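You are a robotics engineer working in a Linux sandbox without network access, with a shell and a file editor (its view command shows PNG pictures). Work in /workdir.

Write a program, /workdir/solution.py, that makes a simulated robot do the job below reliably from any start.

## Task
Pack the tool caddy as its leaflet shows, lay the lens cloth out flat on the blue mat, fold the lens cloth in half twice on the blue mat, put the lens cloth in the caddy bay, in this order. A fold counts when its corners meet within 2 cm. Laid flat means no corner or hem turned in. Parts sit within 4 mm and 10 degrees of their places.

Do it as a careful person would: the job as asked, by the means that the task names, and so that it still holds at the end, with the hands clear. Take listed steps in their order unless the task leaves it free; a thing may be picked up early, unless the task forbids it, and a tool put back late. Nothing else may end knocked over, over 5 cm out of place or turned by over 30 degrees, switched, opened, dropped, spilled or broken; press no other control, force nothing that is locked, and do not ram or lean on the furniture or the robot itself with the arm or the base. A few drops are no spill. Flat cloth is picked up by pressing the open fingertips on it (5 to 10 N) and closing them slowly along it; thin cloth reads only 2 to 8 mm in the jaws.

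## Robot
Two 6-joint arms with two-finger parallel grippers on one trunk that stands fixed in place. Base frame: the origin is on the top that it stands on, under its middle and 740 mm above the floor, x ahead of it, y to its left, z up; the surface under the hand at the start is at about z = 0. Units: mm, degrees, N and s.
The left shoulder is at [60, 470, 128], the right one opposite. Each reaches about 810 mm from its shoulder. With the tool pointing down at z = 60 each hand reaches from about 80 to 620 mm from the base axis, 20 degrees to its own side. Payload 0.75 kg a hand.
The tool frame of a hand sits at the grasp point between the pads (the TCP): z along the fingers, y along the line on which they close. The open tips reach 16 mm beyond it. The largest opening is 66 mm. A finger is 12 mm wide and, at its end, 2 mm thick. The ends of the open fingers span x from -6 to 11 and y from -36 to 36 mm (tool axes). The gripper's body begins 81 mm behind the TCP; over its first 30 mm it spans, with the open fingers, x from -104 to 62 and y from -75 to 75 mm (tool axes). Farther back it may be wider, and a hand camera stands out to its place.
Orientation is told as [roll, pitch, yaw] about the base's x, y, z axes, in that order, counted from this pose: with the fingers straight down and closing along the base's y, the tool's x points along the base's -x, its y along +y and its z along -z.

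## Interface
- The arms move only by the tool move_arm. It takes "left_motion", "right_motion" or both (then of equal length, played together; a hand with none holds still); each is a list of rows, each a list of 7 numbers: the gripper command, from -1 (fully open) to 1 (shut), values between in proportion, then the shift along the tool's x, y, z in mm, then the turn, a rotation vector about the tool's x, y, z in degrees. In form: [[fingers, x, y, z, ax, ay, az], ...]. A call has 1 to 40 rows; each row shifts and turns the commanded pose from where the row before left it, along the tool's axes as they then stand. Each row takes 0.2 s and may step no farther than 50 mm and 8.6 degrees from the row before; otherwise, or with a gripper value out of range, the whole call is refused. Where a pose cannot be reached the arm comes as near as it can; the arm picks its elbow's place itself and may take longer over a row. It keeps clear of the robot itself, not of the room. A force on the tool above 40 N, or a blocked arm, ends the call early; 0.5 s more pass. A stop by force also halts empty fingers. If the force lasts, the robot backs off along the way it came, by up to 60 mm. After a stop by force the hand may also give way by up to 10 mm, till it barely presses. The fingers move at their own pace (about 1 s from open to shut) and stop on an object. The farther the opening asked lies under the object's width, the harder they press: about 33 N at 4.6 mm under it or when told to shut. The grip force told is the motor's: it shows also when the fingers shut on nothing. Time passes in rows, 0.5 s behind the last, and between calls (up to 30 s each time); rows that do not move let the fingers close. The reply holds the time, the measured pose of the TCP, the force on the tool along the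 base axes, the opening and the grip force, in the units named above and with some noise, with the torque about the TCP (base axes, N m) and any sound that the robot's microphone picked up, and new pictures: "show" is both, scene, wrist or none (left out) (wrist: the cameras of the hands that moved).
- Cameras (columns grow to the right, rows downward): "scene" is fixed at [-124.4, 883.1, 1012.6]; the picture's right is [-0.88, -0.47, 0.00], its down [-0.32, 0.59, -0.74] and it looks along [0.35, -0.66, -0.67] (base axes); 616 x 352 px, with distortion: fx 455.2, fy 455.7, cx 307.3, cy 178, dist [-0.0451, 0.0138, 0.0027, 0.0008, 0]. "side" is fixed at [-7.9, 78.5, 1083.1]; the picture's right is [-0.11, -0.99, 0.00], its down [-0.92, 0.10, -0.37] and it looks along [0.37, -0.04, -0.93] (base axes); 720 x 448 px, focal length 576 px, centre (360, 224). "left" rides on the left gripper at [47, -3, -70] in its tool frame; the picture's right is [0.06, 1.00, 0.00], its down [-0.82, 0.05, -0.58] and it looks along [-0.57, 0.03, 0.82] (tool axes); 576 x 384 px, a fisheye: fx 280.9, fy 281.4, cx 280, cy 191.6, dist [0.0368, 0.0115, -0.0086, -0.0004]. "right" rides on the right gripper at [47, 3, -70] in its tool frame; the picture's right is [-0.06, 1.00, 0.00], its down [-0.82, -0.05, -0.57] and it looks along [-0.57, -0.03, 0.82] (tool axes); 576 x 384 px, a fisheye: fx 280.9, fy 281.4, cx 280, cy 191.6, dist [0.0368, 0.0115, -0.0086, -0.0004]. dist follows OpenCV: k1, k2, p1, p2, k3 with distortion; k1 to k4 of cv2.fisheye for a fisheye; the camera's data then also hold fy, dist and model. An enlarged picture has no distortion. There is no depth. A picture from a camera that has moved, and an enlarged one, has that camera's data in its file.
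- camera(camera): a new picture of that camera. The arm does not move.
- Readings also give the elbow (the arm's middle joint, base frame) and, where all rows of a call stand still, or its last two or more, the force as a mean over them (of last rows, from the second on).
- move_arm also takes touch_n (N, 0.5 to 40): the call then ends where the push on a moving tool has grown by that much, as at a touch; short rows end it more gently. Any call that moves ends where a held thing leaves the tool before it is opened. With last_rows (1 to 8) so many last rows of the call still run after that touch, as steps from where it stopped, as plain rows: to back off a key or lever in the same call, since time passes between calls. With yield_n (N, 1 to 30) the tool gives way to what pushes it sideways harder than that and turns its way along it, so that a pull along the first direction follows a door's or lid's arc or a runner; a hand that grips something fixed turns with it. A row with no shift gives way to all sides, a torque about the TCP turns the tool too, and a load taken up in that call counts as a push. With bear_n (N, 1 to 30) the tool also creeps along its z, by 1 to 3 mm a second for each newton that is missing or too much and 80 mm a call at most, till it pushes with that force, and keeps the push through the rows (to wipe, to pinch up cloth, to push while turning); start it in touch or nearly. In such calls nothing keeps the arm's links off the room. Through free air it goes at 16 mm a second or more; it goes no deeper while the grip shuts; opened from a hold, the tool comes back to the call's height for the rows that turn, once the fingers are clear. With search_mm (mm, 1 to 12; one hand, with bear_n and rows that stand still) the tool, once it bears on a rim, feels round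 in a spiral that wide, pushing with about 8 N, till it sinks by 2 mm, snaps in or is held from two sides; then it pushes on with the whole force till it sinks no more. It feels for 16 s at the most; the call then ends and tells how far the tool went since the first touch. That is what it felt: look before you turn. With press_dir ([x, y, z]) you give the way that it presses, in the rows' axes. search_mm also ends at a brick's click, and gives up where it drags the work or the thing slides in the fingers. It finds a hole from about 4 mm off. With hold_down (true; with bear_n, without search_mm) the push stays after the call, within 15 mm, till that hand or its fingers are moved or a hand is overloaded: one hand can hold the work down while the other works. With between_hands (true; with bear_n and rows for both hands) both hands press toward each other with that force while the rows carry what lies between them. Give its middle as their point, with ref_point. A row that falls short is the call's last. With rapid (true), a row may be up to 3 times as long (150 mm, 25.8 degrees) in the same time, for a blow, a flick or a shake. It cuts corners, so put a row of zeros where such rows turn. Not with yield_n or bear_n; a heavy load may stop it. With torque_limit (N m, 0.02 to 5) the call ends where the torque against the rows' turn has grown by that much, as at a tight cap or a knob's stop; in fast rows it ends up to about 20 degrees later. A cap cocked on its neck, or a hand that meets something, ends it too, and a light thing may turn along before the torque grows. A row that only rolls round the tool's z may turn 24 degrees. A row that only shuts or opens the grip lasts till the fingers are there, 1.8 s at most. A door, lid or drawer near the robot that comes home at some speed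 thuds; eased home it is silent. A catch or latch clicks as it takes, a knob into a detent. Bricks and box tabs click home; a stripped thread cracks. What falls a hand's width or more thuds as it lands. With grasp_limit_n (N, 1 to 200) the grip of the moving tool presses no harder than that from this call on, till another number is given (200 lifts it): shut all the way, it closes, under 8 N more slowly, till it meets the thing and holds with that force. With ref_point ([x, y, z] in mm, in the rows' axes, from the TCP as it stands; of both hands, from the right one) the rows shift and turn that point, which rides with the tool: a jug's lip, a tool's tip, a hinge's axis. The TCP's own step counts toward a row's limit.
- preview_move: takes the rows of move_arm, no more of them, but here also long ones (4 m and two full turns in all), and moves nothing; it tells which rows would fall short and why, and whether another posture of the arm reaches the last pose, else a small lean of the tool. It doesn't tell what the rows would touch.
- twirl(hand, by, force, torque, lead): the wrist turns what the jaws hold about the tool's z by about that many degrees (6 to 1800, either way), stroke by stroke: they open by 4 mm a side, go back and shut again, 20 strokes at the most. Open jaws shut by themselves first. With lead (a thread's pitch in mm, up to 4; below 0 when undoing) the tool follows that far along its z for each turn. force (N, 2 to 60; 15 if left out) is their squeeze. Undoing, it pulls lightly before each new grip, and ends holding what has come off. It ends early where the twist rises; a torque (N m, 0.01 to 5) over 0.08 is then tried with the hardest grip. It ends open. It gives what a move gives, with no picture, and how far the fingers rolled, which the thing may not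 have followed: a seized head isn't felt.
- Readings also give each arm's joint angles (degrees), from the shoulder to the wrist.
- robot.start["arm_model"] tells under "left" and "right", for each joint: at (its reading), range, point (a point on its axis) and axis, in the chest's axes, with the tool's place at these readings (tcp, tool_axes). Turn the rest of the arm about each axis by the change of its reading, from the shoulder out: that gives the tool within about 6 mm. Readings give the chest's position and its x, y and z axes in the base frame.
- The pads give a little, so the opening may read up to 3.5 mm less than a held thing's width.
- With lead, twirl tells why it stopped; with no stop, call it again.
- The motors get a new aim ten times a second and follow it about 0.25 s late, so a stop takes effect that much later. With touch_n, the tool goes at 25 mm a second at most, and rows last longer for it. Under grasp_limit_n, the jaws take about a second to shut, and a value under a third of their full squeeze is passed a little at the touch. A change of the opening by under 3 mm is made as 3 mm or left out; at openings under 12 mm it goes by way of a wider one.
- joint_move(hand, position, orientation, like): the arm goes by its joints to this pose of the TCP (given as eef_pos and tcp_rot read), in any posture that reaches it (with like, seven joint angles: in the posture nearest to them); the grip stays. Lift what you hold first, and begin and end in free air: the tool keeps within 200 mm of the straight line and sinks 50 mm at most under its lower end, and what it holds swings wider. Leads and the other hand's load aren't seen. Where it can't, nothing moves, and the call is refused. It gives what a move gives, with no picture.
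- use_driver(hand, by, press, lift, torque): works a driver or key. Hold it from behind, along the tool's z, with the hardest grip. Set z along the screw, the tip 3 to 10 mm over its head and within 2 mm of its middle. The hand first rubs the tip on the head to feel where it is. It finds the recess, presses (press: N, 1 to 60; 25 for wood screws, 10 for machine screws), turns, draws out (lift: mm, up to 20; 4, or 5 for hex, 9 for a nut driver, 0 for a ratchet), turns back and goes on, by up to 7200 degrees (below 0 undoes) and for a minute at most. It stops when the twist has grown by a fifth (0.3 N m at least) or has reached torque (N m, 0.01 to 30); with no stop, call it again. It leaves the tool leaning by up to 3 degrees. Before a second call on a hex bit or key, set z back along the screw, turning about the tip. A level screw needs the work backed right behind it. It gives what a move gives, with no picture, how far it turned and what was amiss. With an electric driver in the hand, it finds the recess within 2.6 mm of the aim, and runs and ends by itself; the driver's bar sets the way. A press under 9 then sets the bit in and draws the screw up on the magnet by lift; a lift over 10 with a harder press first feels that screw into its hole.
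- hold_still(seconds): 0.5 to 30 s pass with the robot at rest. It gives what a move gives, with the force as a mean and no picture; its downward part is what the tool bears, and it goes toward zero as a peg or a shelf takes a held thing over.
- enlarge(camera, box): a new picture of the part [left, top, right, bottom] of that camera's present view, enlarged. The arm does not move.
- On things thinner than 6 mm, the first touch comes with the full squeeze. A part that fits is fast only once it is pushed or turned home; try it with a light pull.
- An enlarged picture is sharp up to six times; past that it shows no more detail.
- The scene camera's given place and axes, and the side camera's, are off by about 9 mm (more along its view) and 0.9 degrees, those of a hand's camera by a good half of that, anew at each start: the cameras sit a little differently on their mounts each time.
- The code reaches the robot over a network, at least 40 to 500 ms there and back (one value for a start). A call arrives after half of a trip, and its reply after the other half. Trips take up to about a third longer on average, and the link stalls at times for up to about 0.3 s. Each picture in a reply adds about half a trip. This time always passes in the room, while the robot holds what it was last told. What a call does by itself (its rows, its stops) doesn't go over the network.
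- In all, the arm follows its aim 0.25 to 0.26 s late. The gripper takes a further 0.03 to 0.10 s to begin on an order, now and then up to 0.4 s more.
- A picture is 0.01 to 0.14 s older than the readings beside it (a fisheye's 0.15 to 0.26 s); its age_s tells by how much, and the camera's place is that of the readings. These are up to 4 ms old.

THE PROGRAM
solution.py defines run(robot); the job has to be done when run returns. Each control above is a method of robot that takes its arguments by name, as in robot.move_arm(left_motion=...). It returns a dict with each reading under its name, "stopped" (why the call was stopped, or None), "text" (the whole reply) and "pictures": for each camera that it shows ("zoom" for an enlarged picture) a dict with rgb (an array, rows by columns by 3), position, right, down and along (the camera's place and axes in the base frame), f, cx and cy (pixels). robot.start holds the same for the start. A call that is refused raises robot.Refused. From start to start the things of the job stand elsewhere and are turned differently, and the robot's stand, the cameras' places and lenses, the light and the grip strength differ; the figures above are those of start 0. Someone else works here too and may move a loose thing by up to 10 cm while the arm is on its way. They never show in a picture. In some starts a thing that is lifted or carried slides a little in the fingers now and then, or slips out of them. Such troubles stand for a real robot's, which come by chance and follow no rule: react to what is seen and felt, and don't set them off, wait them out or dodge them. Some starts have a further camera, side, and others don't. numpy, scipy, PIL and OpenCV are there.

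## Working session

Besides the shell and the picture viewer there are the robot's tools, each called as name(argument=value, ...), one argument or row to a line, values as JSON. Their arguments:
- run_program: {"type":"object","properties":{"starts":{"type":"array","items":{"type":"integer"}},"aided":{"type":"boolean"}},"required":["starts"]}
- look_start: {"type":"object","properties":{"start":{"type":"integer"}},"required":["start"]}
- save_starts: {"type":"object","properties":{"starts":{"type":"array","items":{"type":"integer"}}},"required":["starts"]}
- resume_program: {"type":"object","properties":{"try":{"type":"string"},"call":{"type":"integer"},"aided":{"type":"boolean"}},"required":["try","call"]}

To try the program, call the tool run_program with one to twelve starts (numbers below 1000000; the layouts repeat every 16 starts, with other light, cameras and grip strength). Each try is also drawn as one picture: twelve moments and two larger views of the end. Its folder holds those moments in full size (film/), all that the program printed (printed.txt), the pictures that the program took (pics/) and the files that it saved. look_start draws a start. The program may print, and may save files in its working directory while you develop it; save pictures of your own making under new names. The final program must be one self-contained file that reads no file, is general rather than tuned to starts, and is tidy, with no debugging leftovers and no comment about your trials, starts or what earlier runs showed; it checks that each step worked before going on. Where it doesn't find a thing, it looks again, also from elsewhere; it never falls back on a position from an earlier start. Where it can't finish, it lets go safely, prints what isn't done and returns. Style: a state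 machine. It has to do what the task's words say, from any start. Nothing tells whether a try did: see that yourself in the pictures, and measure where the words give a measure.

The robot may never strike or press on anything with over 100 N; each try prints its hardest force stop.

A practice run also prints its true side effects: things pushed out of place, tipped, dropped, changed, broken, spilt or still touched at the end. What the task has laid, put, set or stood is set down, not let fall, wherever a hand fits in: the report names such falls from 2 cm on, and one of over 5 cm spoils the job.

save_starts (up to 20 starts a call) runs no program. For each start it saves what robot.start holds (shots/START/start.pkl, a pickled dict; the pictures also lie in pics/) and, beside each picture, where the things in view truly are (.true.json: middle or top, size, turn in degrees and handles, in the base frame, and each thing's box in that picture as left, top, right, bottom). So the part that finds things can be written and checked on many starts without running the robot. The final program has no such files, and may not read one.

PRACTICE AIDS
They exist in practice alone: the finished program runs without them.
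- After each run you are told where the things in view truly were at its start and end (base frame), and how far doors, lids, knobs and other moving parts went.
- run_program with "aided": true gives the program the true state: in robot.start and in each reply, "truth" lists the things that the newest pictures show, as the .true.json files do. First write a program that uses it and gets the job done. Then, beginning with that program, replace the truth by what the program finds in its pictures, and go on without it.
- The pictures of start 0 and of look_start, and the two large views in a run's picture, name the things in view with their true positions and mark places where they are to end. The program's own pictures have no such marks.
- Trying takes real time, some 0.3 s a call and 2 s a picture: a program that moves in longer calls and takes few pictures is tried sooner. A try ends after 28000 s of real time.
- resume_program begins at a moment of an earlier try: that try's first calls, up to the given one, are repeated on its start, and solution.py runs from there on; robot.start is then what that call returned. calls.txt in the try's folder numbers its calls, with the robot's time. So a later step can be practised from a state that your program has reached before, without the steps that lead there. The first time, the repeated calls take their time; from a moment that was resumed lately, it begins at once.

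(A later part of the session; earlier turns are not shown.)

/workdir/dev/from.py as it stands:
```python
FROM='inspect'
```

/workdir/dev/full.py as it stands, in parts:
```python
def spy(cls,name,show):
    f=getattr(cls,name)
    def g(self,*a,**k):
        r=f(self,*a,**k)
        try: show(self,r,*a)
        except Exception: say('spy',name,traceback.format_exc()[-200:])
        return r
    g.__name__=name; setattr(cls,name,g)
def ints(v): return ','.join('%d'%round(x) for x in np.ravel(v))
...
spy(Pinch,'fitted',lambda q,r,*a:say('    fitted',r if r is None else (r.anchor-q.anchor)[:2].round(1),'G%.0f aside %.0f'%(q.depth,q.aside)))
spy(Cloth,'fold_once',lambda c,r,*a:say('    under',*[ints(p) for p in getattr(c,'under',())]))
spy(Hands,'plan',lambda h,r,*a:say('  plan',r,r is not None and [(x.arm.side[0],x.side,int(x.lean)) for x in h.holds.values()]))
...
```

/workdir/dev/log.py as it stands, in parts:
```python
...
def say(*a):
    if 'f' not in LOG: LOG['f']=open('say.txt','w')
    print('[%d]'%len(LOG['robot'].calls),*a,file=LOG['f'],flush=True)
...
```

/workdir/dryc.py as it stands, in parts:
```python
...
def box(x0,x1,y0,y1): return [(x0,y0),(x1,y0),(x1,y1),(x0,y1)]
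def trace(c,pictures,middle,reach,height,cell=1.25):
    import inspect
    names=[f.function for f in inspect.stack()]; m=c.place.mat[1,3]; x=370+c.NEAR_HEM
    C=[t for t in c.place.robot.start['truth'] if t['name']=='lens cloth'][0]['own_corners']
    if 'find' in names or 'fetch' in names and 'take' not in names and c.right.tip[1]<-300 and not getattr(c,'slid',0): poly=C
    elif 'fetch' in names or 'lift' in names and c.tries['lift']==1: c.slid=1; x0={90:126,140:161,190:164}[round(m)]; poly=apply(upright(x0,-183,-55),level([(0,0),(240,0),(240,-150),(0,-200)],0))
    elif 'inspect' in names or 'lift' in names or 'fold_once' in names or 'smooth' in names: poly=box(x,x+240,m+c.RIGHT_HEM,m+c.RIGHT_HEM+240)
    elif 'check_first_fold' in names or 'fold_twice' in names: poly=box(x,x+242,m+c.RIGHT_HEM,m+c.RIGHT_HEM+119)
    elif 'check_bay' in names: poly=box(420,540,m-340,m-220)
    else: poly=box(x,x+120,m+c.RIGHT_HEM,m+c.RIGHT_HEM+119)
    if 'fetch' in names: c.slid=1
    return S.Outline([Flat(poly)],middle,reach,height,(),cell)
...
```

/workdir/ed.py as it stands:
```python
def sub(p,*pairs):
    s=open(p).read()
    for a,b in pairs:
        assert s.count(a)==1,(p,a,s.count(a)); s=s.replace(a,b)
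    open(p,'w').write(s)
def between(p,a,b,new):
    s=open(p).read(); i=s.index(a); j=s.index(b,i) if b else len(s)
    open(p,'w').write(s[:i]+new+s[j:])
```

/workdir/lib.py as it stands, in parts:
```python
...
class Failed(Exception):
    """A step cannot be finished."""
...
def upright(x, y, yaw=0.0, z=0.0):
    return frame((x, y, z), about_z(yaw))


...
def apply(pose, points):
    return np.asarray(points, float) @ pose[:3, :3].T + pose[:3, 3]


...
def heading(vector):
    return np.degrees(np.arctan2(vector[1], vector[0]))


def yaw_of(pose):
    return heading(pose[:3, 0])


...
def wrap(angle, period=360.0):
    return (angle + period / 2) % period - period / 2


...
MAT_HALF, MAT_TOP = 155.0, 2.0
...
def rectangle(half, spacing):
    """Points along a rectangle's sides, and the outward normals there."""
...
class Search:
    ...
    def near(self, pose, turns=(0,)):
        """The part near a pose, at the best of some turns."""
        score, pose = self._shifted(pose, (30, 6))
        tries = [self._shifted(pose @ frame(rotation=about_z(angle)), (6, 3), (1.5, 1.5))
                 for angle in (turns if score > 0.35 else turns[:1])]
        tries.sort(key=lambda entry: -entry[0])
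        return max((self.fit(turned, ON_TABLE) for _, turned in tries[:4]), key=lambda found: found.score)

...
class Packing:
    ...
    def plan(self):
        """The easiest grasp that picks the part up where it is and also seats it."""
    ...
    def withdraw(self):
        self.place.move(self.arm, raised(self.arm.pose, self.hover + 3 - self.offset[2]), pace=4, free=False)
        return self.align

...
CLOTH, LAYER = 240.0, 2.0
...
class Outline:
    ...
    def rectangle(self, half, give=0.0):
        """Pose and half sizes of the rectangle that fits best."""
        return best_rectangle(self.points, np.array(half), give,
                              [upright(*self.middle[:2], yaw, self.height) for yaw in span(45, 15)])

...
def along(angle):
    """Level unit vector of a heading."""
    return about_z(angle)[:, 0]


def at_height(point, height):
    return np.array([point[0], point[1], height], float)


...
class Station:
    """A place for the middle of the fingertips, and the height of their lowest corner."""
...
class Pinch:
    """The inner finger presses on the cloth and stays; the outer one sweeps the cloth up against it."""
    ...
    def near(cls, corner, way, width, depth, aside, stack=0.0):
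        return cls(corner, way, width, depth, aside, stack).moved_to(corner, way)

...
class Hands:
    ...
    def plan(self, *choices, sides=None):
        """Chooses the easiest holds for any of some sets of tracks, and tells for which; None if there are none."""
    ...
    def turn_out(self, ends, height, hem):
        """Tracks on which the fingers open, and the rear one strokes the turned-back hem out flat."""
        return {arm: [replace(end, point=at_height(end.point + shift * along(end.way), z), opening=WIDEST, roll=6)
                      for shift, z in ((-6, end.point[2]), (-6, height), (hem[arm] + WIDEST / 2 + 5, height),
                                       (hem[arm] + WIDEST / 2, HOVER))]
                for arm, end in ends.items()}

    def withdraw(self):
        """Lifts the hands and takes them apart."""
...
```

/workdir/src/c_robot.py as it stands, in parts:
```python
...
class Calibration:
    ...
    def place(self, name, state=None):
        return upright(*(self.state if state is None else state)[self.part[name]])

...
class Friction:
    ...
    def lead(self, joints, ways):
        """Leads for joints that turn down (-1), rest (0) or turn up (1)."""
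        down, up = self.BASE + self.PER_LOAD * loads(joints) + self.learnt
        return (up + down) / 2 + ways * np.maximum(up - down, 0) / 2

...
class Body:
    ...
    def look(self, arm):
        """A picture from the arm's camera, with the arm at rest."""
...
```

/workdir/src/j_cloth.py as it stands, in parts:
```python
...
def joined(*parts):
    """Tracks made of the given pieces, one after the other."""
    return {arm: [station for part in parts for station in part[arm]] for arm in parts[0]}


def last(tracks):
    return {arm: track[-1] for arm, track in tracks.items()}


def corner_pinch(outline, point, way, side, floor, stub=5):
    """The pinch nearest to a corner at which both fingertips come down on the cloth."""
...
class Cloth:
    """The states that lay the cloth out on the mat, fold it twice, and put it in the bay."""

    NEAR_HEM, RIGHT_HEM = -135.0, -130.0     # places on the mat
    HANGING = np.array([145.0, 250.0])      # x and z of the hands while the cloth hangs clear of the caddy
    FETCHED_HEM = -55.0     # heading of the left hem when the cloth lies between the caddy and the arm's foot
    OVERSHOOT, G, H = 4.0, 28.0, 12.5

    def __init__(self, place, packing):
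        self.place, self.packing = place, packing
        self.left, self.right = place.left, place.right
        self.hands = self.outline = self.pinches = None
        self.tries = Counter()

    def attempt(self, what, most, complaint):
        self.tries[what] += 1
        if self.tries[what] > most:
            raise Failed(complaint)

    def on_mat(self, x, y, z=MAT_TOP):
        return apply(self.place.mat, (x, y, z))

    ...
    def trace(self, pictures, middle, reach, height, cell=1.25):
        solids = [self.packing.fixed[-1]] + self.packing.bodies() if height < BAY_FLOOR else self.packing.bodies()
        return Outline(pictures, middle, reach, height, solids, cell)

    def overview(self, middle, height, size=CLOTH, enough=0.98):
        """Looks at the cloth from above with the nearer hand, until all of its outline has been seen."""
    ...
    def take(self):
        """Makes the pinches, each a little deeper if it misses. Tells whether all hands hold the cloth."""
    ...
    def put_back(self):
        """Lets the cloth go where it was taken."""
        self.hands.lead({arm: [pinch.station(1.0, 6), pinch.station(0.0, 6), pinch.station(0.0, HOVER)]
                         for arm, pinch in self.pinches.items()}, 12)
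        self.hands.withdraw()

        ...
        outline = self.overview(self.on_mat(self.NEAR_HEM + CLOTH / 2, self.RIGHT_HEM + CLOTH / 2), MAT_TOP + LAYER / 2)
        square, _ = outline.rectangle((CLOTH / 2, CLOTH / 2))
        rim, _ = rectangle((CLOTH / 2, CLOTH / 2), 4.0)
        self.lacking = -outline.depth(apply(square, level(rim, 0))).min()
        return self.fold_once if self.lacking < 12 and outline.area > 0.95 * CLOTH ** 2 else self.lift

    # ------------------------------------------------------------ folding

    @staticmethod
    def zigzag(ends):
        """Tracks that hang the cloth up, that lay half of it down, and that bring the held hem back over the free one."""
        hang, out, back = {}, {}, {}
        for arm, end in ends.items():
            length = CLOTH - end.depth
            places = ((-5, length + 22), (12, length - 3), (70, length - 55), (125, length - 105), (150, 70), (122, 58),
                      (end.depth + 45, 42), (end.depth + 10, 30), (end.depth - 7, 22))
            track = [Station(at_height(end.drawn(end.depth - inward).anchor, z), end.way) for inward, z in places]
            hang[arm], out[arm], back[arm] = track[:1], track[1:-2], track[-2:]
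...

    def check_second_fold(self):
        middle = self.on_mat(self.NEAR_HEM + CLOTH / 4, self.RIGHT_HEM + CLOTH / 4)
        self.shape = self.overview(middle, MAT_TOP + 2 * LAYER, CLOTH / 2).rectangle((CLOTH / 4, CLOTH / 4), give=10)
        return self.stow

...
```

```bash
cd /workdir
python3 - <<'E'
from ed import *
between('src/j_cloth.py','    @staticmethod\n    def zigzag','    def check_second_fold','''    def landing(self, pinches, corners, layers, overshoot=0.0):
        """Tracks that lay the pinched hem onto the free corners, and the stroke that turns it out."""
        arms = list(pinches)
        way = pinches[arms[0]].way
        way += wrap(heading(np.subtract(*corners.values())) + 90 - way, 180)
        gap = np.linalg.norm(np.subtract(*(pinch.anchor for pinch in pinches.values())))
        width = gap + sum(abs(pinch.aside) for pinch in pinches.values())
        hem = upright(*np.mean(list(corners.values()), 0)[:2], way)
        tracks = {arm: [Station(apply(hem, (overshoot + 2 - pinch.depth - back, pinch.aside - np.sign(pinch.aside) * width / 2, z)),
                                way, 3 * layers)
                        for back, z in ((90, 85), (58, 64), (20, 26 + 2 * layers), (0, 7 + 2 * layers))]
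                  for arm, pinch in pinches.items()}
        return tracks, self.hands.turn_out(last(tracks), MAT_TOP + self.H[layers], {arm: pinch.depth for arm, pinch in pinches.items()})

    def fold_over(self, rising, corners, layers, overshoot=0.0):
        """Carries the pinched hem over, looks where the free corners have got to, and lays it on them."""
        hands = self.hands
        over = {arm: track[:2] for arm, track in self.landing(self.pinches, corners, layers, overshoot)[0].items()}
        hands.lead(joined(rising, over), 16, look=True)
        self.under = dict(corners)
        for arm, pinch in self.pinches.items():
            close = self.trace([self.place.look(arm)], corners[arm], 100, self.outline.height)
            seen = close.corner(pinch.way + 180, -np.sign(pinch.aside), corners[arm])
            if seen is not None and seen.missing < 8 and np.linalg.norm(seen.point - corners[arm]) < 35:
                self.under[arm] = seen.point
        down, stroke = self.landing(self.pinches, self.under, layers, overshoot)
        hands.lead({arm: track[2:] for arm, track in down.items()}, 14, look=True)
        hands.lead(stroke, 11, look=True)
        hands.withdraw()

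    def fold_once(self):
        """Takes the right hem by its corners, draws the cloth toward the caddy, and folds it over to the left."""
        self.attempt("fold once", 4, "the cloth could not be folded")
        outline = self.outline
        way = yaw_of(outline.rectangle((CLOTH / 2, CLOTH / 2))[0]) + 90
        choices = []
        for arms in itertools.permutations((self.left, self.right)):
            pinches, free, pull = {}, {}, {}
            for arm, side in zip(arms, (-1, 1)):
                pinch = pinches[arm] = corner_pinch(outline, outline.corner(way, side).point, way, side, MAT_TOP, 7)
                corner = outline.corner(way + 180, -side).point
                drag = along(way) * ((self.on_mat(0, self.FOLDED_HEM) - corner) @ along(self.ahead + 90))
                free[arm] = corner + drag
                places = (pinch.anchor - 10 * along(way), 55), (pinch.anchor + drag + 40 * along(way), 90)
                pull[arm] = [Station(at_height(point, z), way) for point, z in places]
            tracks = joined({arm: pinch.stations for arm, pinch in pinches.items()}, pull, *self.landing(pinches, free, 2))
            choices.append((tracks, pinches, free, pull))
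        number = self.hands.plan(*(choice[0] for choice in choices))
        if number is None:
            raise Failed("the cloth's hem is out of reach")
        _, self.pinches, free, pull = choices[number]
        if not self.take():
            self.put_back()
            return self.inspect
        self.fold_over(pull, free, 2)
        return self.check_first_fold

    def check_first_fold(self):
        outline = self.overview(self.on_mat(self.NEAR_HEM + CLOTH / 2, self.FOLDED_HEM - CLOTH / 4), MAT_TOP + LAYER)
        self.shape = outline.rectangle((CLOTH / 2, CLOTH / 4), give=10)
        return self.fold_twice

    def fold_twice(self):
        """Takes both layers at the far end and folds them over to the near end."""
        self.attempt("fold twice", 4, "the cloth could not be folded a second time")
        outline = self.outline
        way = yaw_of(self.shape[0]) + 180
        self.pinches, near, rising = {}, {}, {}
        for arm, side, aside in ((self.left, 1, 16.0), (self.right, -1, -12.0)):
            pinch = Pinch.near(at_height(outline.corner(way, side).point, MAT_TOP), way, self.G + 10, self.G, aside, 3.0)
            self.pinches[arm], near[arm] = pinch, outline.corner(way + 180, -side).point
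            rising[arm] = [Station(at_height(pinch.anchor + ahead * along(way), z), way, 10) for ahead, z in ((22, 40), (60, 74))]
        if self.hands.plan(joined(self.pinching, rising, *self.landing(self.pinches, near, 4))) is None:
            raise Failed("the folded cloth's far end is out of reach")
        if not self.take():
            self.put_back()
            return self.check_first_fold
        self.fold_over(rising, near, 4, self.OVERSHOOT)
        return self.check_second_fold

''')
sub('src/j_cloth.py',("OVERSHOOT, G, H = 4.0, 28.0, 12.5\n","OVERSHOOT, G, H = 4.0, 28.0, {2: 6.5, 4: 12.5}\n"),
("NEAR_HEM, RIGHT_HEM = -135.0, -130.0 ","NEAR_HEM, RIGHT_HEM, FOLDED_HEM = -142.0, -135.0, -25.0 "),
("self.on_mat(self.NEAR_HEM + CLOTH / 4, self.RIGHT_HEM + CLOTH / 4)","self.on_mat(self.NEAR_HEM + CLOTH / 4, self.FOLDED_HEM - CLOTH / 4)"))
sub('dev/full.py',("spy(Cloth,'fold_once',lambda c,r,*a:say('    under',*[ints(p) for p in getattr(c,'under',())]))","spy(Cloth,'fold_over',lambda c,r,*a:say('    under',*[ints(p) for p in c.under.values()],'expected',*[ints(p) for p in a[1].values()]))"))
between('dryc.py',"    elif 'inspect' in names or","    if 'fetch' in names: c.slid","""    elif 'inspect' in names or 'lift' in names or 'fold_once' in names and 'take' in names or 'smooth' in names: poly=box(x,x+240,m+c.RIGHT_HEM,m+c.RIGHT_HEM+240)
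    elif 'fold_once' in names: poly=box(x,x+240,m-200,m+c.FOLDED_HEM)
    elif 'check_first_fold' in names or 'fold_twice' in names: poly=box(x,x+242,m+c.FOLDED_HEM-119,m+c.FOLDED_HEM)
    elif 'check_bay' in names: poly=box(420,540,m-340,m-220)
    else: poly=box(x,x+120,m+c.FOLDED_HEM-119,m+c.FOLDED_HEM)
""")
E
python3 build.py dev/log.py dev/full.py && FROM=inspect timeout 550 python3 dryc.py 1 7 0; for s in 1 7 0; do grep -E "plan|FAILED|Error|why|line" tmp/dry$s.txt | cut -c1-200; done; python3 build.py dev/log.py dev/full.py dev/from.py 027_start1@14
```

```text
===== 1
{} 146
===== 7
{} 154
===== 0
{} 142
[1]   plan 0 [('l', 1, 0), ('r', -1, 16)]
[16]   plan 0 [('l', -1, -20), ('r', 1, -12)]
[30]   plan 0 [('r', -1, 4)]
[1]   plan 1 [('r', 1, -4), ('l', 1, -8)]
[16]   plan 0 [('l', -1, -8), ('r', -1, 28)]
[31]   plan 0 [('r', -1, 20)]
[1]   plan 1 [('r', -1, 12), ('l', -1, 0)]
[15]   plan 0 [('l', -1, 0), ('r', -1, 36)]
[29]   plan 0 [('r', -1, 32)]
```

resume_program(
  try="027_start1",
  call=231,
  aided=true,
)

```text
start 1: the program ran to its end; ended at 897 s after 52 calls; force stops 0; side effects: none; picture: runs/029_start1/film.png
truly, at the start (base frame, mm): solder pump middle [423.0, -408.0, 11.0], turned -97.0 degrees; tip pack middle [538.0, -457.0, 17.0], turned 162.0 degrees; pocket multimeter middle [241.0, -380.0, 15.0], turned -46.0 degrees; meter battery middle [639.0, -443.0, 24.0], turned -21.0 degrees; meter battery middle [577.0, -504.0, 24.0], turned -34.0 degrees; flux bottle middle [545.0, -391.0, 39.0], turned -72.0 degrees; solder spool middle [342.0, -369.0, 15.0], turned 3.0 degrees; tip cleaner middle [347.0, -437.0, 14.0], turned 28.0 degrees; wire spool middle [484.0, -615.0, 17.0], turned 62.0 degrees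; wire spool middle [668.0, -599.0, 17.0], turned -53.0 degrees; lens cloth middle [302.0, -583.0, 9.0], its own corners [[179.0, -535.0, 1.0], [191.0, -646.0, 1.0], [429.0, -610.0, 1.0], [415.0, -529.0, 1.0]], 42% lying open; blue mat top [370.0, 90.0, 2.0], turned -90.0 degrees; caddy bay top [482.0, -190.0, 7.0], turned -90.0 degrees; brown mailer right back ear middle [401.0, 452.0, 2.0], turned to 0.0 degrees (shut 90.0, open 0.0); brown mailer right outer wall middle [320.0, 443.0, 2.0], turned to -0.0 degrees (shut 90.0, open 0.0); brown mailer right lid wing middle [485.0, 462.0, 2.0], turned to 0.0 degrees (shut 90.0, open 0.0)
truly, at the end (base frame, mm): solder pump middle [238.0, -167.0, 23.0], turned -90.0 degrees; tip pack middle [239.0, -268.0, 29.0], turned -90.0 degrees; pocket multimeter middle [293.0, -139.0, 27.0], turned -90.0 degrees; meter battery middle [293.0, -200.0, 36.0], turned -90.0 degrees; meter battery middle [294.0, -232.0, 36.0], turned 90.0 degrees; flux bottle middle [295.0, -268.0, 51.0], turned -23.0 degrees; solder spool middle [362.0, -114.0, 27.0], turned 34.0 degrees; tip cleaner middle [362.0, -169.0, 26.0], turned 57.0 degrees; wire spool middle [361.0, -220.0, 29.0], turned 133.0 degrees; wire spool middle [363.0, -267.0, 29.0], turned -2.0 degrees; lens cloth middle [489.0, -182.0, 12.0], its own corners [[566.0, -117.0, 14.0], [537.0, -160.0, 8.0], [504.0, -157.0, 10.0], [513.0, -97.0, 9.0]], 29% lying open; blue mat top [370.0, 90.0, 2.0], turned -90.0 degrees; caddy bay top [482.0, -190.0, 7.0], turned -90.0 degrees; brown mailer right outer wall middle [320.0, 443.0, 2.0], turned to -0.0 degrees (shut 90.0, open 0.0); brown mailer right wall top middle [320.0, 410.0, 2.0], turned to 0.0 degrees (shut 90.0, open 0.0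); brown mailer right inner wall middle [320.0, 378.0, 2.0], turned to 0.0 degrees (shut 90.0, open 0.0)
truly, parts that move: brown mailer right back ear turns from 90 (shut) to 0 (open) degrees: 0 at the start, 0 to 0 on the way, 0 at the end; brown mailer right outer wall turns from 90 (shut) to 0 (open) degrees: -0 at the start, -0 to -0 on the way, -0 at the end; brown mailer right lid wing turns from 90 (shut) to 0 (open) degrees: 0 at the start, 0 to 0 on the way, 0 at the end; brown mailer right inner wall turns from 90 (shut) to 0 (open) degrees: 0 at the start, 0 to 0 on the way, 0 at the end; brown mailer right wall top turns from 90 (shut) to 0 (open) degrees: 0 at the start, 0 to 0 on the way, 0 at the end
{} 897
```

```bash
cd /workdir; grep -v why runs/029_start1/say.txt | cut -c1-200
```

```text
[0] >> inspect
[3]   overview area 1.018 in view 1.00 | true 474,200,3 238,198,6 222,-45,4 465,-49,4 open 0.99 top 9
[3] << inspect lacking 7.3 t=721 cpu=0.9
[3] >> fold_once
[3]   plan 0 [('l', 1, 0), ('r', -1, 16)]
[6]     lead l 233,-22,50 o32.1 F-2,4,-2 r 455,-27,48 o31.8 F2,3,0 | 474,200,3 238,198,6 222,-45,4 465,-49,4 open 0.99 top 9
[6]     fitted [-0.5  0. ] G40 aside -13
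[6]     fitted [ 0. -0.] G41 aside 10
[9]     press l F-4,11,8 off [ 0.2 -2.1  1.4] tilt [-0.6  0.2] r F-9,-10,10 off [3.4 2.2 2.1] tilt [-0.7 -0.6]
[10]   call move_arm stopped: stopped in row 6 (right hand): the held thing left the tool; the commanded pose is now the
[13]     lead l 233,-22,15 o1.8 F2,-5,0 r 453,-26,22 o1.8 F-4,-3,-1 | 472,187,3 235,184,6 222,-27,3 464,-32,8 open 0.90 top 30
[13]     pinch l at 234,-6,2 G39 o1.8 r at 454,-8,2 G41 o1.8
[14]     lead l 239,-29,61 o1.8 F0,1,-1 r 462,-30,65 o1.8 F1,1,0 | 461,97,3 228,82,6 229,-34,49 473,-33,50 open 0.56 top 72
[15]     lead l 239,42,14 o1.8 F0,2,1 r 459,55,14 o1.8 F3,2,1 | 460,98,3 228,82,5 229,34,4 469,51,3 open 0.43 top 30
[16]     lead l 233,117,48 o66.0 F0,-2,-2 r 453,129,66 o65.7 F-4,-8,-2 | 460,98,3 228,82,4 225,45,5 462,71,9 open 0.46 top 16
[17]     under 226,81,3 460,95,3 expected 233,66,3 467,67,3
[17] << fold_once  t=760 cpu=1.2
[17] >> check_first_fold
[21]   overview area 0.452 in view 1.00 | true 460,98,3 228,82,4 225,45,5 462,71,9 open 0.46 top 16
[21] << check_first_fold shape 338,28 3.9 [246.9 107.5] t=780 cpu=0.8
[21] >> fold_twice
[21]   plan 0 [('l', -1, -28), ('r', -1, 24)]
[24]     lead l 446,75,52 o38.1 F0,0,-1 r 461,-4,50 o37.8 F-5,-4,-1 | 460,98,3 228,82,4 225,45,5 462,71,9 open 0.46 top 16
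[24]     fitted [4.3 2.8] G28 aside 16
[24]     fitted [-3.4 -1.2] G28 aside -12
[27]     press l F-10,9,8 off [ 2.3 -1.3  0.8] tilt [0.6 0.5] r F-2,-5,16 off [-1.3 -0.8  0.6] tilt [ 0.4 -0.5]
[29]     lead l 432,77,20 o1.8 F4,-3,0 r 438,-6,17 o1.8 F7,6,0 | 430,95,14 228,80,5 226,40,5 441,70,36 open 0.42 top 38
[29]     pinch l at 433,78,2 G28 o1.8 r at 440,-4,2 G28 o1.8
[30]     lead l 306,55,64 o1.8 F-2,0,-2 r 297,-26,66 o1.8 F0,0,0 | 307,73,58 228,80,5 228,44,20 313,46,80 open 0.22 top 80
[31]     lead l 240,60,15 o1.8 F1,-2,-2 r 239,-23,18 o1.8 F2,2,1 | 240,77,9 228,80,4 222,43,6 248,51,31 open 0.19 top 31
[32]     lead l 178,60,51 o66.0 F1,-4,1 r 177,-24,52 o66.0 F0,0,1 | 174,70,20 228,80,4 222,43,4 163,41,1 open 0.27 top 21
[33]     under 218,64,4 215,-25,4 expected 229,80,4 217,-28,4
[33] << fold_twice  t=819 cpu=0.9
[33] >> check_second_fold
[37]   overview area 0.278 in view 1.00 | true 173,70,20 227,80,4 222,43,4 163,41,1 open 0.27 top 21
[37] << check_second_fold shape 241,19 3.1 [141.7 114. ] t=837 cpu=0.4
[37] >> stow
[37]   plan 0 [('r', -1, 4)]
[40]     lead r 308,20,46 o30.0 F2,3,0 | 173,70,20 227,80,4 222,43,4 163,41,1 open 0.27 top 21
[40]     fitted [0.5 0. ] G18 aside 0
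[43]     press r F-8,-15,13 off [1.6 0.6 1. ] tilt [ 0.2 -0.2]
[45]     lead r 297,21,17 o1.8 F6,8,0 | 167,71,18 225,81,4 217,44,4 159,38,1 open 0.27 top 23
[45]     pinch r at 295,22,2 G18 o1.8
[46]     lead r 483,-239,18 o1.8 F1,1,1 | 567,-114,14 538,-158,8 505,-155,10 514,-95,9 open 0.29 top 32
[48] << stow  t=874 cpu=0.2
[48] >> check_bay
[51]   overview area 0.295 in view 1.00 | true 567,-114,14 538,-158,8 505,-155,10 514,-95,9 open 0.29 top 28
[52] << check_bay  t=897 cpu=0.4
```

```bash
cd /workdir; wc -l src/*.py dev/*.py; cat src/i_hands.py
```

```text
   206 src/a_geometry.py
   216 src/b_vision.py
   450 src/c_robot.py
   231 src/d_fixtures.py
   178 src/e_parts.py
   109 src/f_workplace.py
   450 src/g_packing.py
   121 src/h_outline.py
   266 src/i_hands.py
   339 src/j_cloth.py
    50 dev/cal1.py
    21 dev/cl1.py
   102 dev/cl10.py
    15 dev/cl2.py
    23 dev/cl3.py
    26 dev/cl4.py
    63 dev/cl5.py
    77 dev/cl6.py
    81 dev/cl7.py
    84 dev/cl8.py
    20 dev/cl9.py
    58 dev/cloth.py
    22 dev/e4b.py
    35 dev/exp.py
     1 dev/from.py
    83 dev/full.py
     1 dev/layouts.py
    48 dev/log.py
     2 dev/p1.py
    28 dev/packlog.py
    80 dev/plan.py
    10 dev/probe.py
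    39 dev/x1.py
  3535 total


# ---------------------------------------------------------------- handling the cloth

def along(angle):
    """Level unit vector of a heading."""
    return about_z(angle)[:, 0]


def at_height(point, height):
    return np.array([point[0], point[1], height], float)


@dataclass
class Station:
    """A place for the middle of the fingertips, and the height of their lowest corner."""

    point: np.ndarray
    way: float                  # heading of the line on which the fingers close
    roll: float = 0.0           # of the fingers toward that heading
    opening: float = 0.0
    firm: bool = False          # the hand may not tilt any further to get there
    most_lean: float = 90.0


@dataclass
class Hold:
    """How a hand holds the cloth: to which side of the closing line its camera looks, and its lean that way."""

    arm: Arm
    side: int
    lean: float

    def pose(self, station):
        yaw = station.way + 90 * self.side
        outward = unit(((station.point - self.arm.shoulder) @ about_z(yaw))[:2])
        lean = np.clip(self.lean, -station.most_lean, station.most_lean)
        for extra in range(0, 1 if station.firm else 41, 2):
            pose = fingers_at(station.point, yaw, lean + 0.6 * extra * outward[0],
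                              extra * outward[1] - self.side * station.roll, station.opening)
            if self.arm.at_ease(pose):
                break
        return pose


@dataclass
class Pinch:
    """The inner finger presses on the cloth and stays; the outer one sweeps the cloth up against it."""

    anchor: np.ndarray          # under the inner finger, at the height of the outer one
    way: float                  # heading from the outer finger to the inner one
    width: float
    depth: float                # of the anchor from the cloth's edge
    aside: float = 0.0          # how far to the left of a corner it lies, if it is near one
    stack: float = 0.0          # how much higher the inner finger lies

    @classmethod
    def near(cls, corner, way, width, depth, aside, stack=0.0):
        return cls(corner, way, width, depth, aside, stack).moved_to(corner, way)

    def moved_to(self, corner, way):
        return replace(self, anchor=corner + about_z(way) @ (self.depth, self.aside, 0), way=way)

    def margins(self, outline):
        """The depth and the place aside that this pinch has on an outline."""
        inward, left = along(self.way), along(self.way + 90)
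        depth = (self.anchor - outline.edge(self.anchor, -inward)) @ inward
        if not self.aside:
            return np.array([depth, 0.0])
        middle = self.anchor - inward * min(self.width, depth) / 2
        return np.array([depth, (middle - outline.edge(middle, -np.sign(self.aside) * left)) @ left])

    def fitted(self, outline):
        """The same pinch on a new outline; None if the cloth is no longer about there."""
        pinch = replace(self, anchor=self.anchor + np.sign(self.aside) * 8 * along(self.way + 90))
        for _ in range(3):
            if outline.depth(pinch.anchor) < 0:
                return None
            shift = (self.depth, self.aside) - pinch.margins(outline)
            pinch = replace(pinch, anchor=pinch.anchor + about_z(self.way)[:, :2] @ shift)
        return pinch if np.linalg.norm(pinch.anchor - self.anchor) < 25 else None

    def station(self, share=0.0, lift=0.0):
        """The fingers when they have closed by a share of the way."""
        width = self.width * (1 - share)
        slope = self.stack / max(width, 15.0)
        middle = self.anchor - along(self.way) * width / 2 * np.sqrt(1 - slope ** 2)
        return Station(middle + lift * UP, self.way, np.degrees(np.arcsin(slope)), width, firm=True)

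    @property
    def lifted(self):
        """The shut fingers just off the table."""
        return self.drawn(0 if self.stack else self.width / 2).station(1.0, 16)

    @property
    def stations(self):
        return [self.station(), self.station(1.0), self.station(lift=HOVER)]

    def drawn(self, by):
        return replace(self, anchor=self.anchor - by * along(self.way))

    def deeper(self, by):
        return replace(self, anchor=self.anchor + by * along(self.way), width=self.width + by, depth=self.depth + by)


HOVER, PRESS = 45.0, 9.0


def arm_gap(first, second):
    """Least distance between two arms, each given as (arm, tool pose, opening)."""
    forearms = []
    for arm, pose, _ in (first, second):
        joints = arm.calibration.joints(arm.side, pose)
        way = (about_z(joints[0]) @ about_y(joints[1] + joints[2]))[:, 2]
        forearms.append(pose[:3, 3] - HAND_LENGTH * pose[:3, 2] - np.linspace(0, FOREARM, 11)[:, None] * way)
    solids = [hand_solids(pose, opening) for _, pose, opening in (first, second)]
    return min(clearance(hand_points(*first[1:]), solids[1]), clearance(forearms[0], solids[1]) - 32,
               clearance(forearms[1], solids[0]) - 32,
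               np.linalg.norm(forearms[0][:, None] - forearms[1], axis=2).min() - 64)


class Hands:
    """Plans and plays what one hand, or both together, do with the cloth.

    A track is a list of stations; the tracks of both hands are equally long.
    """

    def __init__(self, place, large, small):
        self.place, self.large, self.small = place, large, small
        self.holds = {}

    def _options(self, arm, track, sides):
        """The holds with which an arm reaches all of a track, with their cost and poses."""
        for side, lean in itertools.product(sides, span(40, 4)):
            hold, poses = Hold(arm, side, lean), []
            for station in track:
                poses.append(hold.pose(station))
                if not arm.at_ease(poses[-1]):
                    break
            else:
                twists = [arm.twist(pose) for pose in poses]
                if np.abs(twists).max() < 163 and np.abs(np.diff(twists)).max() < 100:
                    yield lean ** 2 + max(180 - tilt_of(pose) for pose in poses) ** 2 / 2 + abs(twists[0]), hold, poses

    def _room(self, arm, track, poses):
        return min(min(hand_gap(pose, station.opening, self.large, self.small) + 6, arm.foot_gap(pose, station.opening),
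                       apply(pose, HAND_POINTS)[:, 2].min() - 4) for station, pose in zip(track, poses))

    def plan(self, *choices, sides=None):
        """Chooses the easiest holds for any of some sets of tracks, and tells for which; None if there are none."""
        plans = [(sum(option[0] for option in options), number, options) for number, tracks in enumerate(choices)
                 for options in itertools.product(*(self._options(arm, track, (sides[arm],) if sides else (1, -1))
                                                    for arm, track in tracks.items()))]
        plans.sort(key=lambda plan: plan[0])
        room = {}
        for margin in (18, 12, 7):
            for _, number, options in plans:
                tracks = choices[number]
                for _, hold, poses in options:
                    if id(hold) not in room:
                        room[id(hold)] = self._room(hold.arm, tracks[hold.arm], poses)
                if min(room[id(hold)] for _, hold, _ in options) < margin:
                    continue
                moments = zip(*([(hold.arm, pose, station.opening) for station, pose in zip(tracks[hold.arm], poses)]
                                for _, hold, poses in options))
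                if len(options) == 1 or all(arm_gap(*moment) > margin for moment in moments):
                    self.holds = {hold.arm: hold for _, hold, _ in options}
                    return number
        return None

    def lead(self, tracks, pace=18.0, shifts=None, **options):
        """Leads the hands along their tracks; where they press on something, shifted, and one row to a station."""
        paths = {arm: [arm.pose] for arm in tracks}
        grips = {arm: [arm.grip] for arm in tracks}
        for stations in zip(*tracks.values()):
            goals = {arm: (moved(self.holds[arm].pose(station), shifts[arm] if shifts else 0),
                           1 - 2 * station.opening / WIDEST) for arm, station in zip(tracks, stations)}
            count = 1 if shifts else max(max(len(arm.line(paths[arm][-1], pose, pace)), int(abs(grip - grips[arm][-1]) / 0.4))
                                         for arm, (pose, grip) in goals.items())
            for arm, (pose, grip) in goals.items():
                paths[arm] += arm.line(paths[arm][-1], pose, pace, count=count)
                grips[arm] += np.linspace(grips[arm][-1], grip, count + 1)[1:].tolist()
        return self.place.follow({arm: path[1:] for arm, path in paths.items()}, free=not shifts,
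                                 grips={arm: values[1:] for arm, values in grips.items()}, **options)

    def reach(self, stations):
        """Brings the hands to stations above the cloth, and gives the picture of each."""
        for arm, station in stations.items():
            pose = self.holds[arm].pose(station)
            arm.set_opening(station.opening)
            if np.linalg.norm(step_between(arm.pose, pose)) > 100:
                back = unit((arm.shoulder - station.point) * (1, 1, 0)) * 50 * (len(stations) > 1)
                self.place.travel(arm, arm.eased(moved(pose, back + 50 * UP)))
        self.lead({arm: [station] for arm, station in stations.items()}, 25, look=True)
        return {arm: self.place.look(arm) for arm in stations}

    def slide(self, arm, track):
        """Presses the fingertips on the cloth, and draws it along with them."""
        self.reach({arm: replace(track[0], point=track[0].point + HOVER * UP)})
        self.lead({arm: [replace(track[0], point=track[0].point + 2 * UP)]}, 10)
        path = arm.through([self.holds[arm].pose(station) for station in track[1:]], 10)
        self.place.follow({arm: [arm.pose] * 6 + path}, free=False, look=True, bear_n=4, press_dir=(-arm.pose[2, :3]).tolist())
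        arm.lose_aim()
        self.place.move(arm, raised(arm.pose, HOVER), pace=10, free=False)

    def nudge(self, start, shift):
        """Draws a point of the cloth along with shut fingers. Tells whether a hand could get there."""
        choices = [{arm: [Station(point, heading(start - arm.shoulder) + 90, firm=True) for point in (start, start + shift)]}
                   for arm in (self.place.left, self.place.right)]
        number = self.plan(*choices)
        if number is None:
            return False
        (arm, track), = choices[number].items()
        self.place.make_room(arm, start)
        self.slide(arm, track)
        return True

    def press(self, stations):
        """Presses the fingertips on the cloth. Gives the shift with which each hand's command keeps that up."""
        self.lead({arm: [replace(station, point=station.point + 6 * UP)] for arm, station in stations.items()}, 10)
        tracks = {arm: [station] for arm, station in stations.items()}
        self.lead(tracks, shifts={arm: -(1 + 3 / arm.stiffness) * UP for arm in stations})
        shifts = {arm: (arm.pose - self.holds[arm].pose(station))[:3, 3] - max(4.0, PRESS / arm.stiffness) * UP
                  for arm, station in stations.items()}
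        self.lead(tracks, shifts=shifts)
        return shifts

    def pinch(self, pinches):
        """Gathers the cloth between the fingers and lifts it a little."""
        shifts = self.press({arm: pinch.station() for arm, pinch in pinches.items()})
        if any(pinch.stack for pinch in pinches.values()):
            shares = np.linspace(0, 1, int(max(pinch.width for pinch in pinches.values()) / 4.5) + 1)
            self.lead({arm: [pinch.station(share) for share in shares] for arm, pinch in pinches.items()}, shifts=shifts)
        else:
            self.place.grip(list(pinches), 0, rows=7)
        self.lead({arm: [pinch.lifted] for arm, pinch in pinches.items()}, 8, look=True)

    def spread(self, pinches):
        """Sets the gathered hem down, draws it out flat with the outer fingers, and pulls it straight."""
        shifts = self.press({arm: pinch.station(1.0) for arm, pinch in pinches.items()})
        taut = {arm: replace(pinch, anchor=pinch.anchor - np.sign(pinch.aside) * 6 * along(pinch.way + 90))
                for arm, pinch in pinches.items()}
        self.lead({arm: [pinch.station(share) for share in np.linspace(1, 0, 8)] + [taut[arm].station()]
                   for arm, pinch in pinches.items()}, shifts=shifts)
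        self.lead({arm: [pinch.station(lift=HOVER)] for arm, pinch in pinches.items()}, 10, look=True)

    @property
    def holding(self):
        """The hands that have cloth between their shut fingers."""
        return [arm for arm in self.holds if arm.grip > 0.9 and 0.9 < arm.opening < 6]

    def turn_out(self, ends, height, hem):
        """Tracks on which the fingers open, and the rear one strokes the turned-back hem out flat."""
        return {arm: [replace(end, point=at_height(end.point + shift * along(end.way), z), opening=WIDEST, roll=6)
                      for shift, z in ((-6, end.point[2]), (-6, height), (hem[arm] + WIDEST / 2 + 5, height),
                                       (hem[arm] + WIDEST / 2, HOVER))]
                for arm, end in ends.items()}

    def withdraw(self):
        """Lifts the hands and takes them apart."""
        paths = {}
        for arm in self.holds:
            up = arm.eased(raised(arm.pose, max(10.0, 120 - arm.pose[2, 3])))
            back = arm.eased(moved(up, unit((arm.shoulder - up[:3, 3]) * (1, 1, 0)) * 50 + 20 * UP))
            paths[arm] = arm.line(arm.pose, up, 0, count=4) + arm.line(up, back, 0, count=2)
        self.place.follow(paths)
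```

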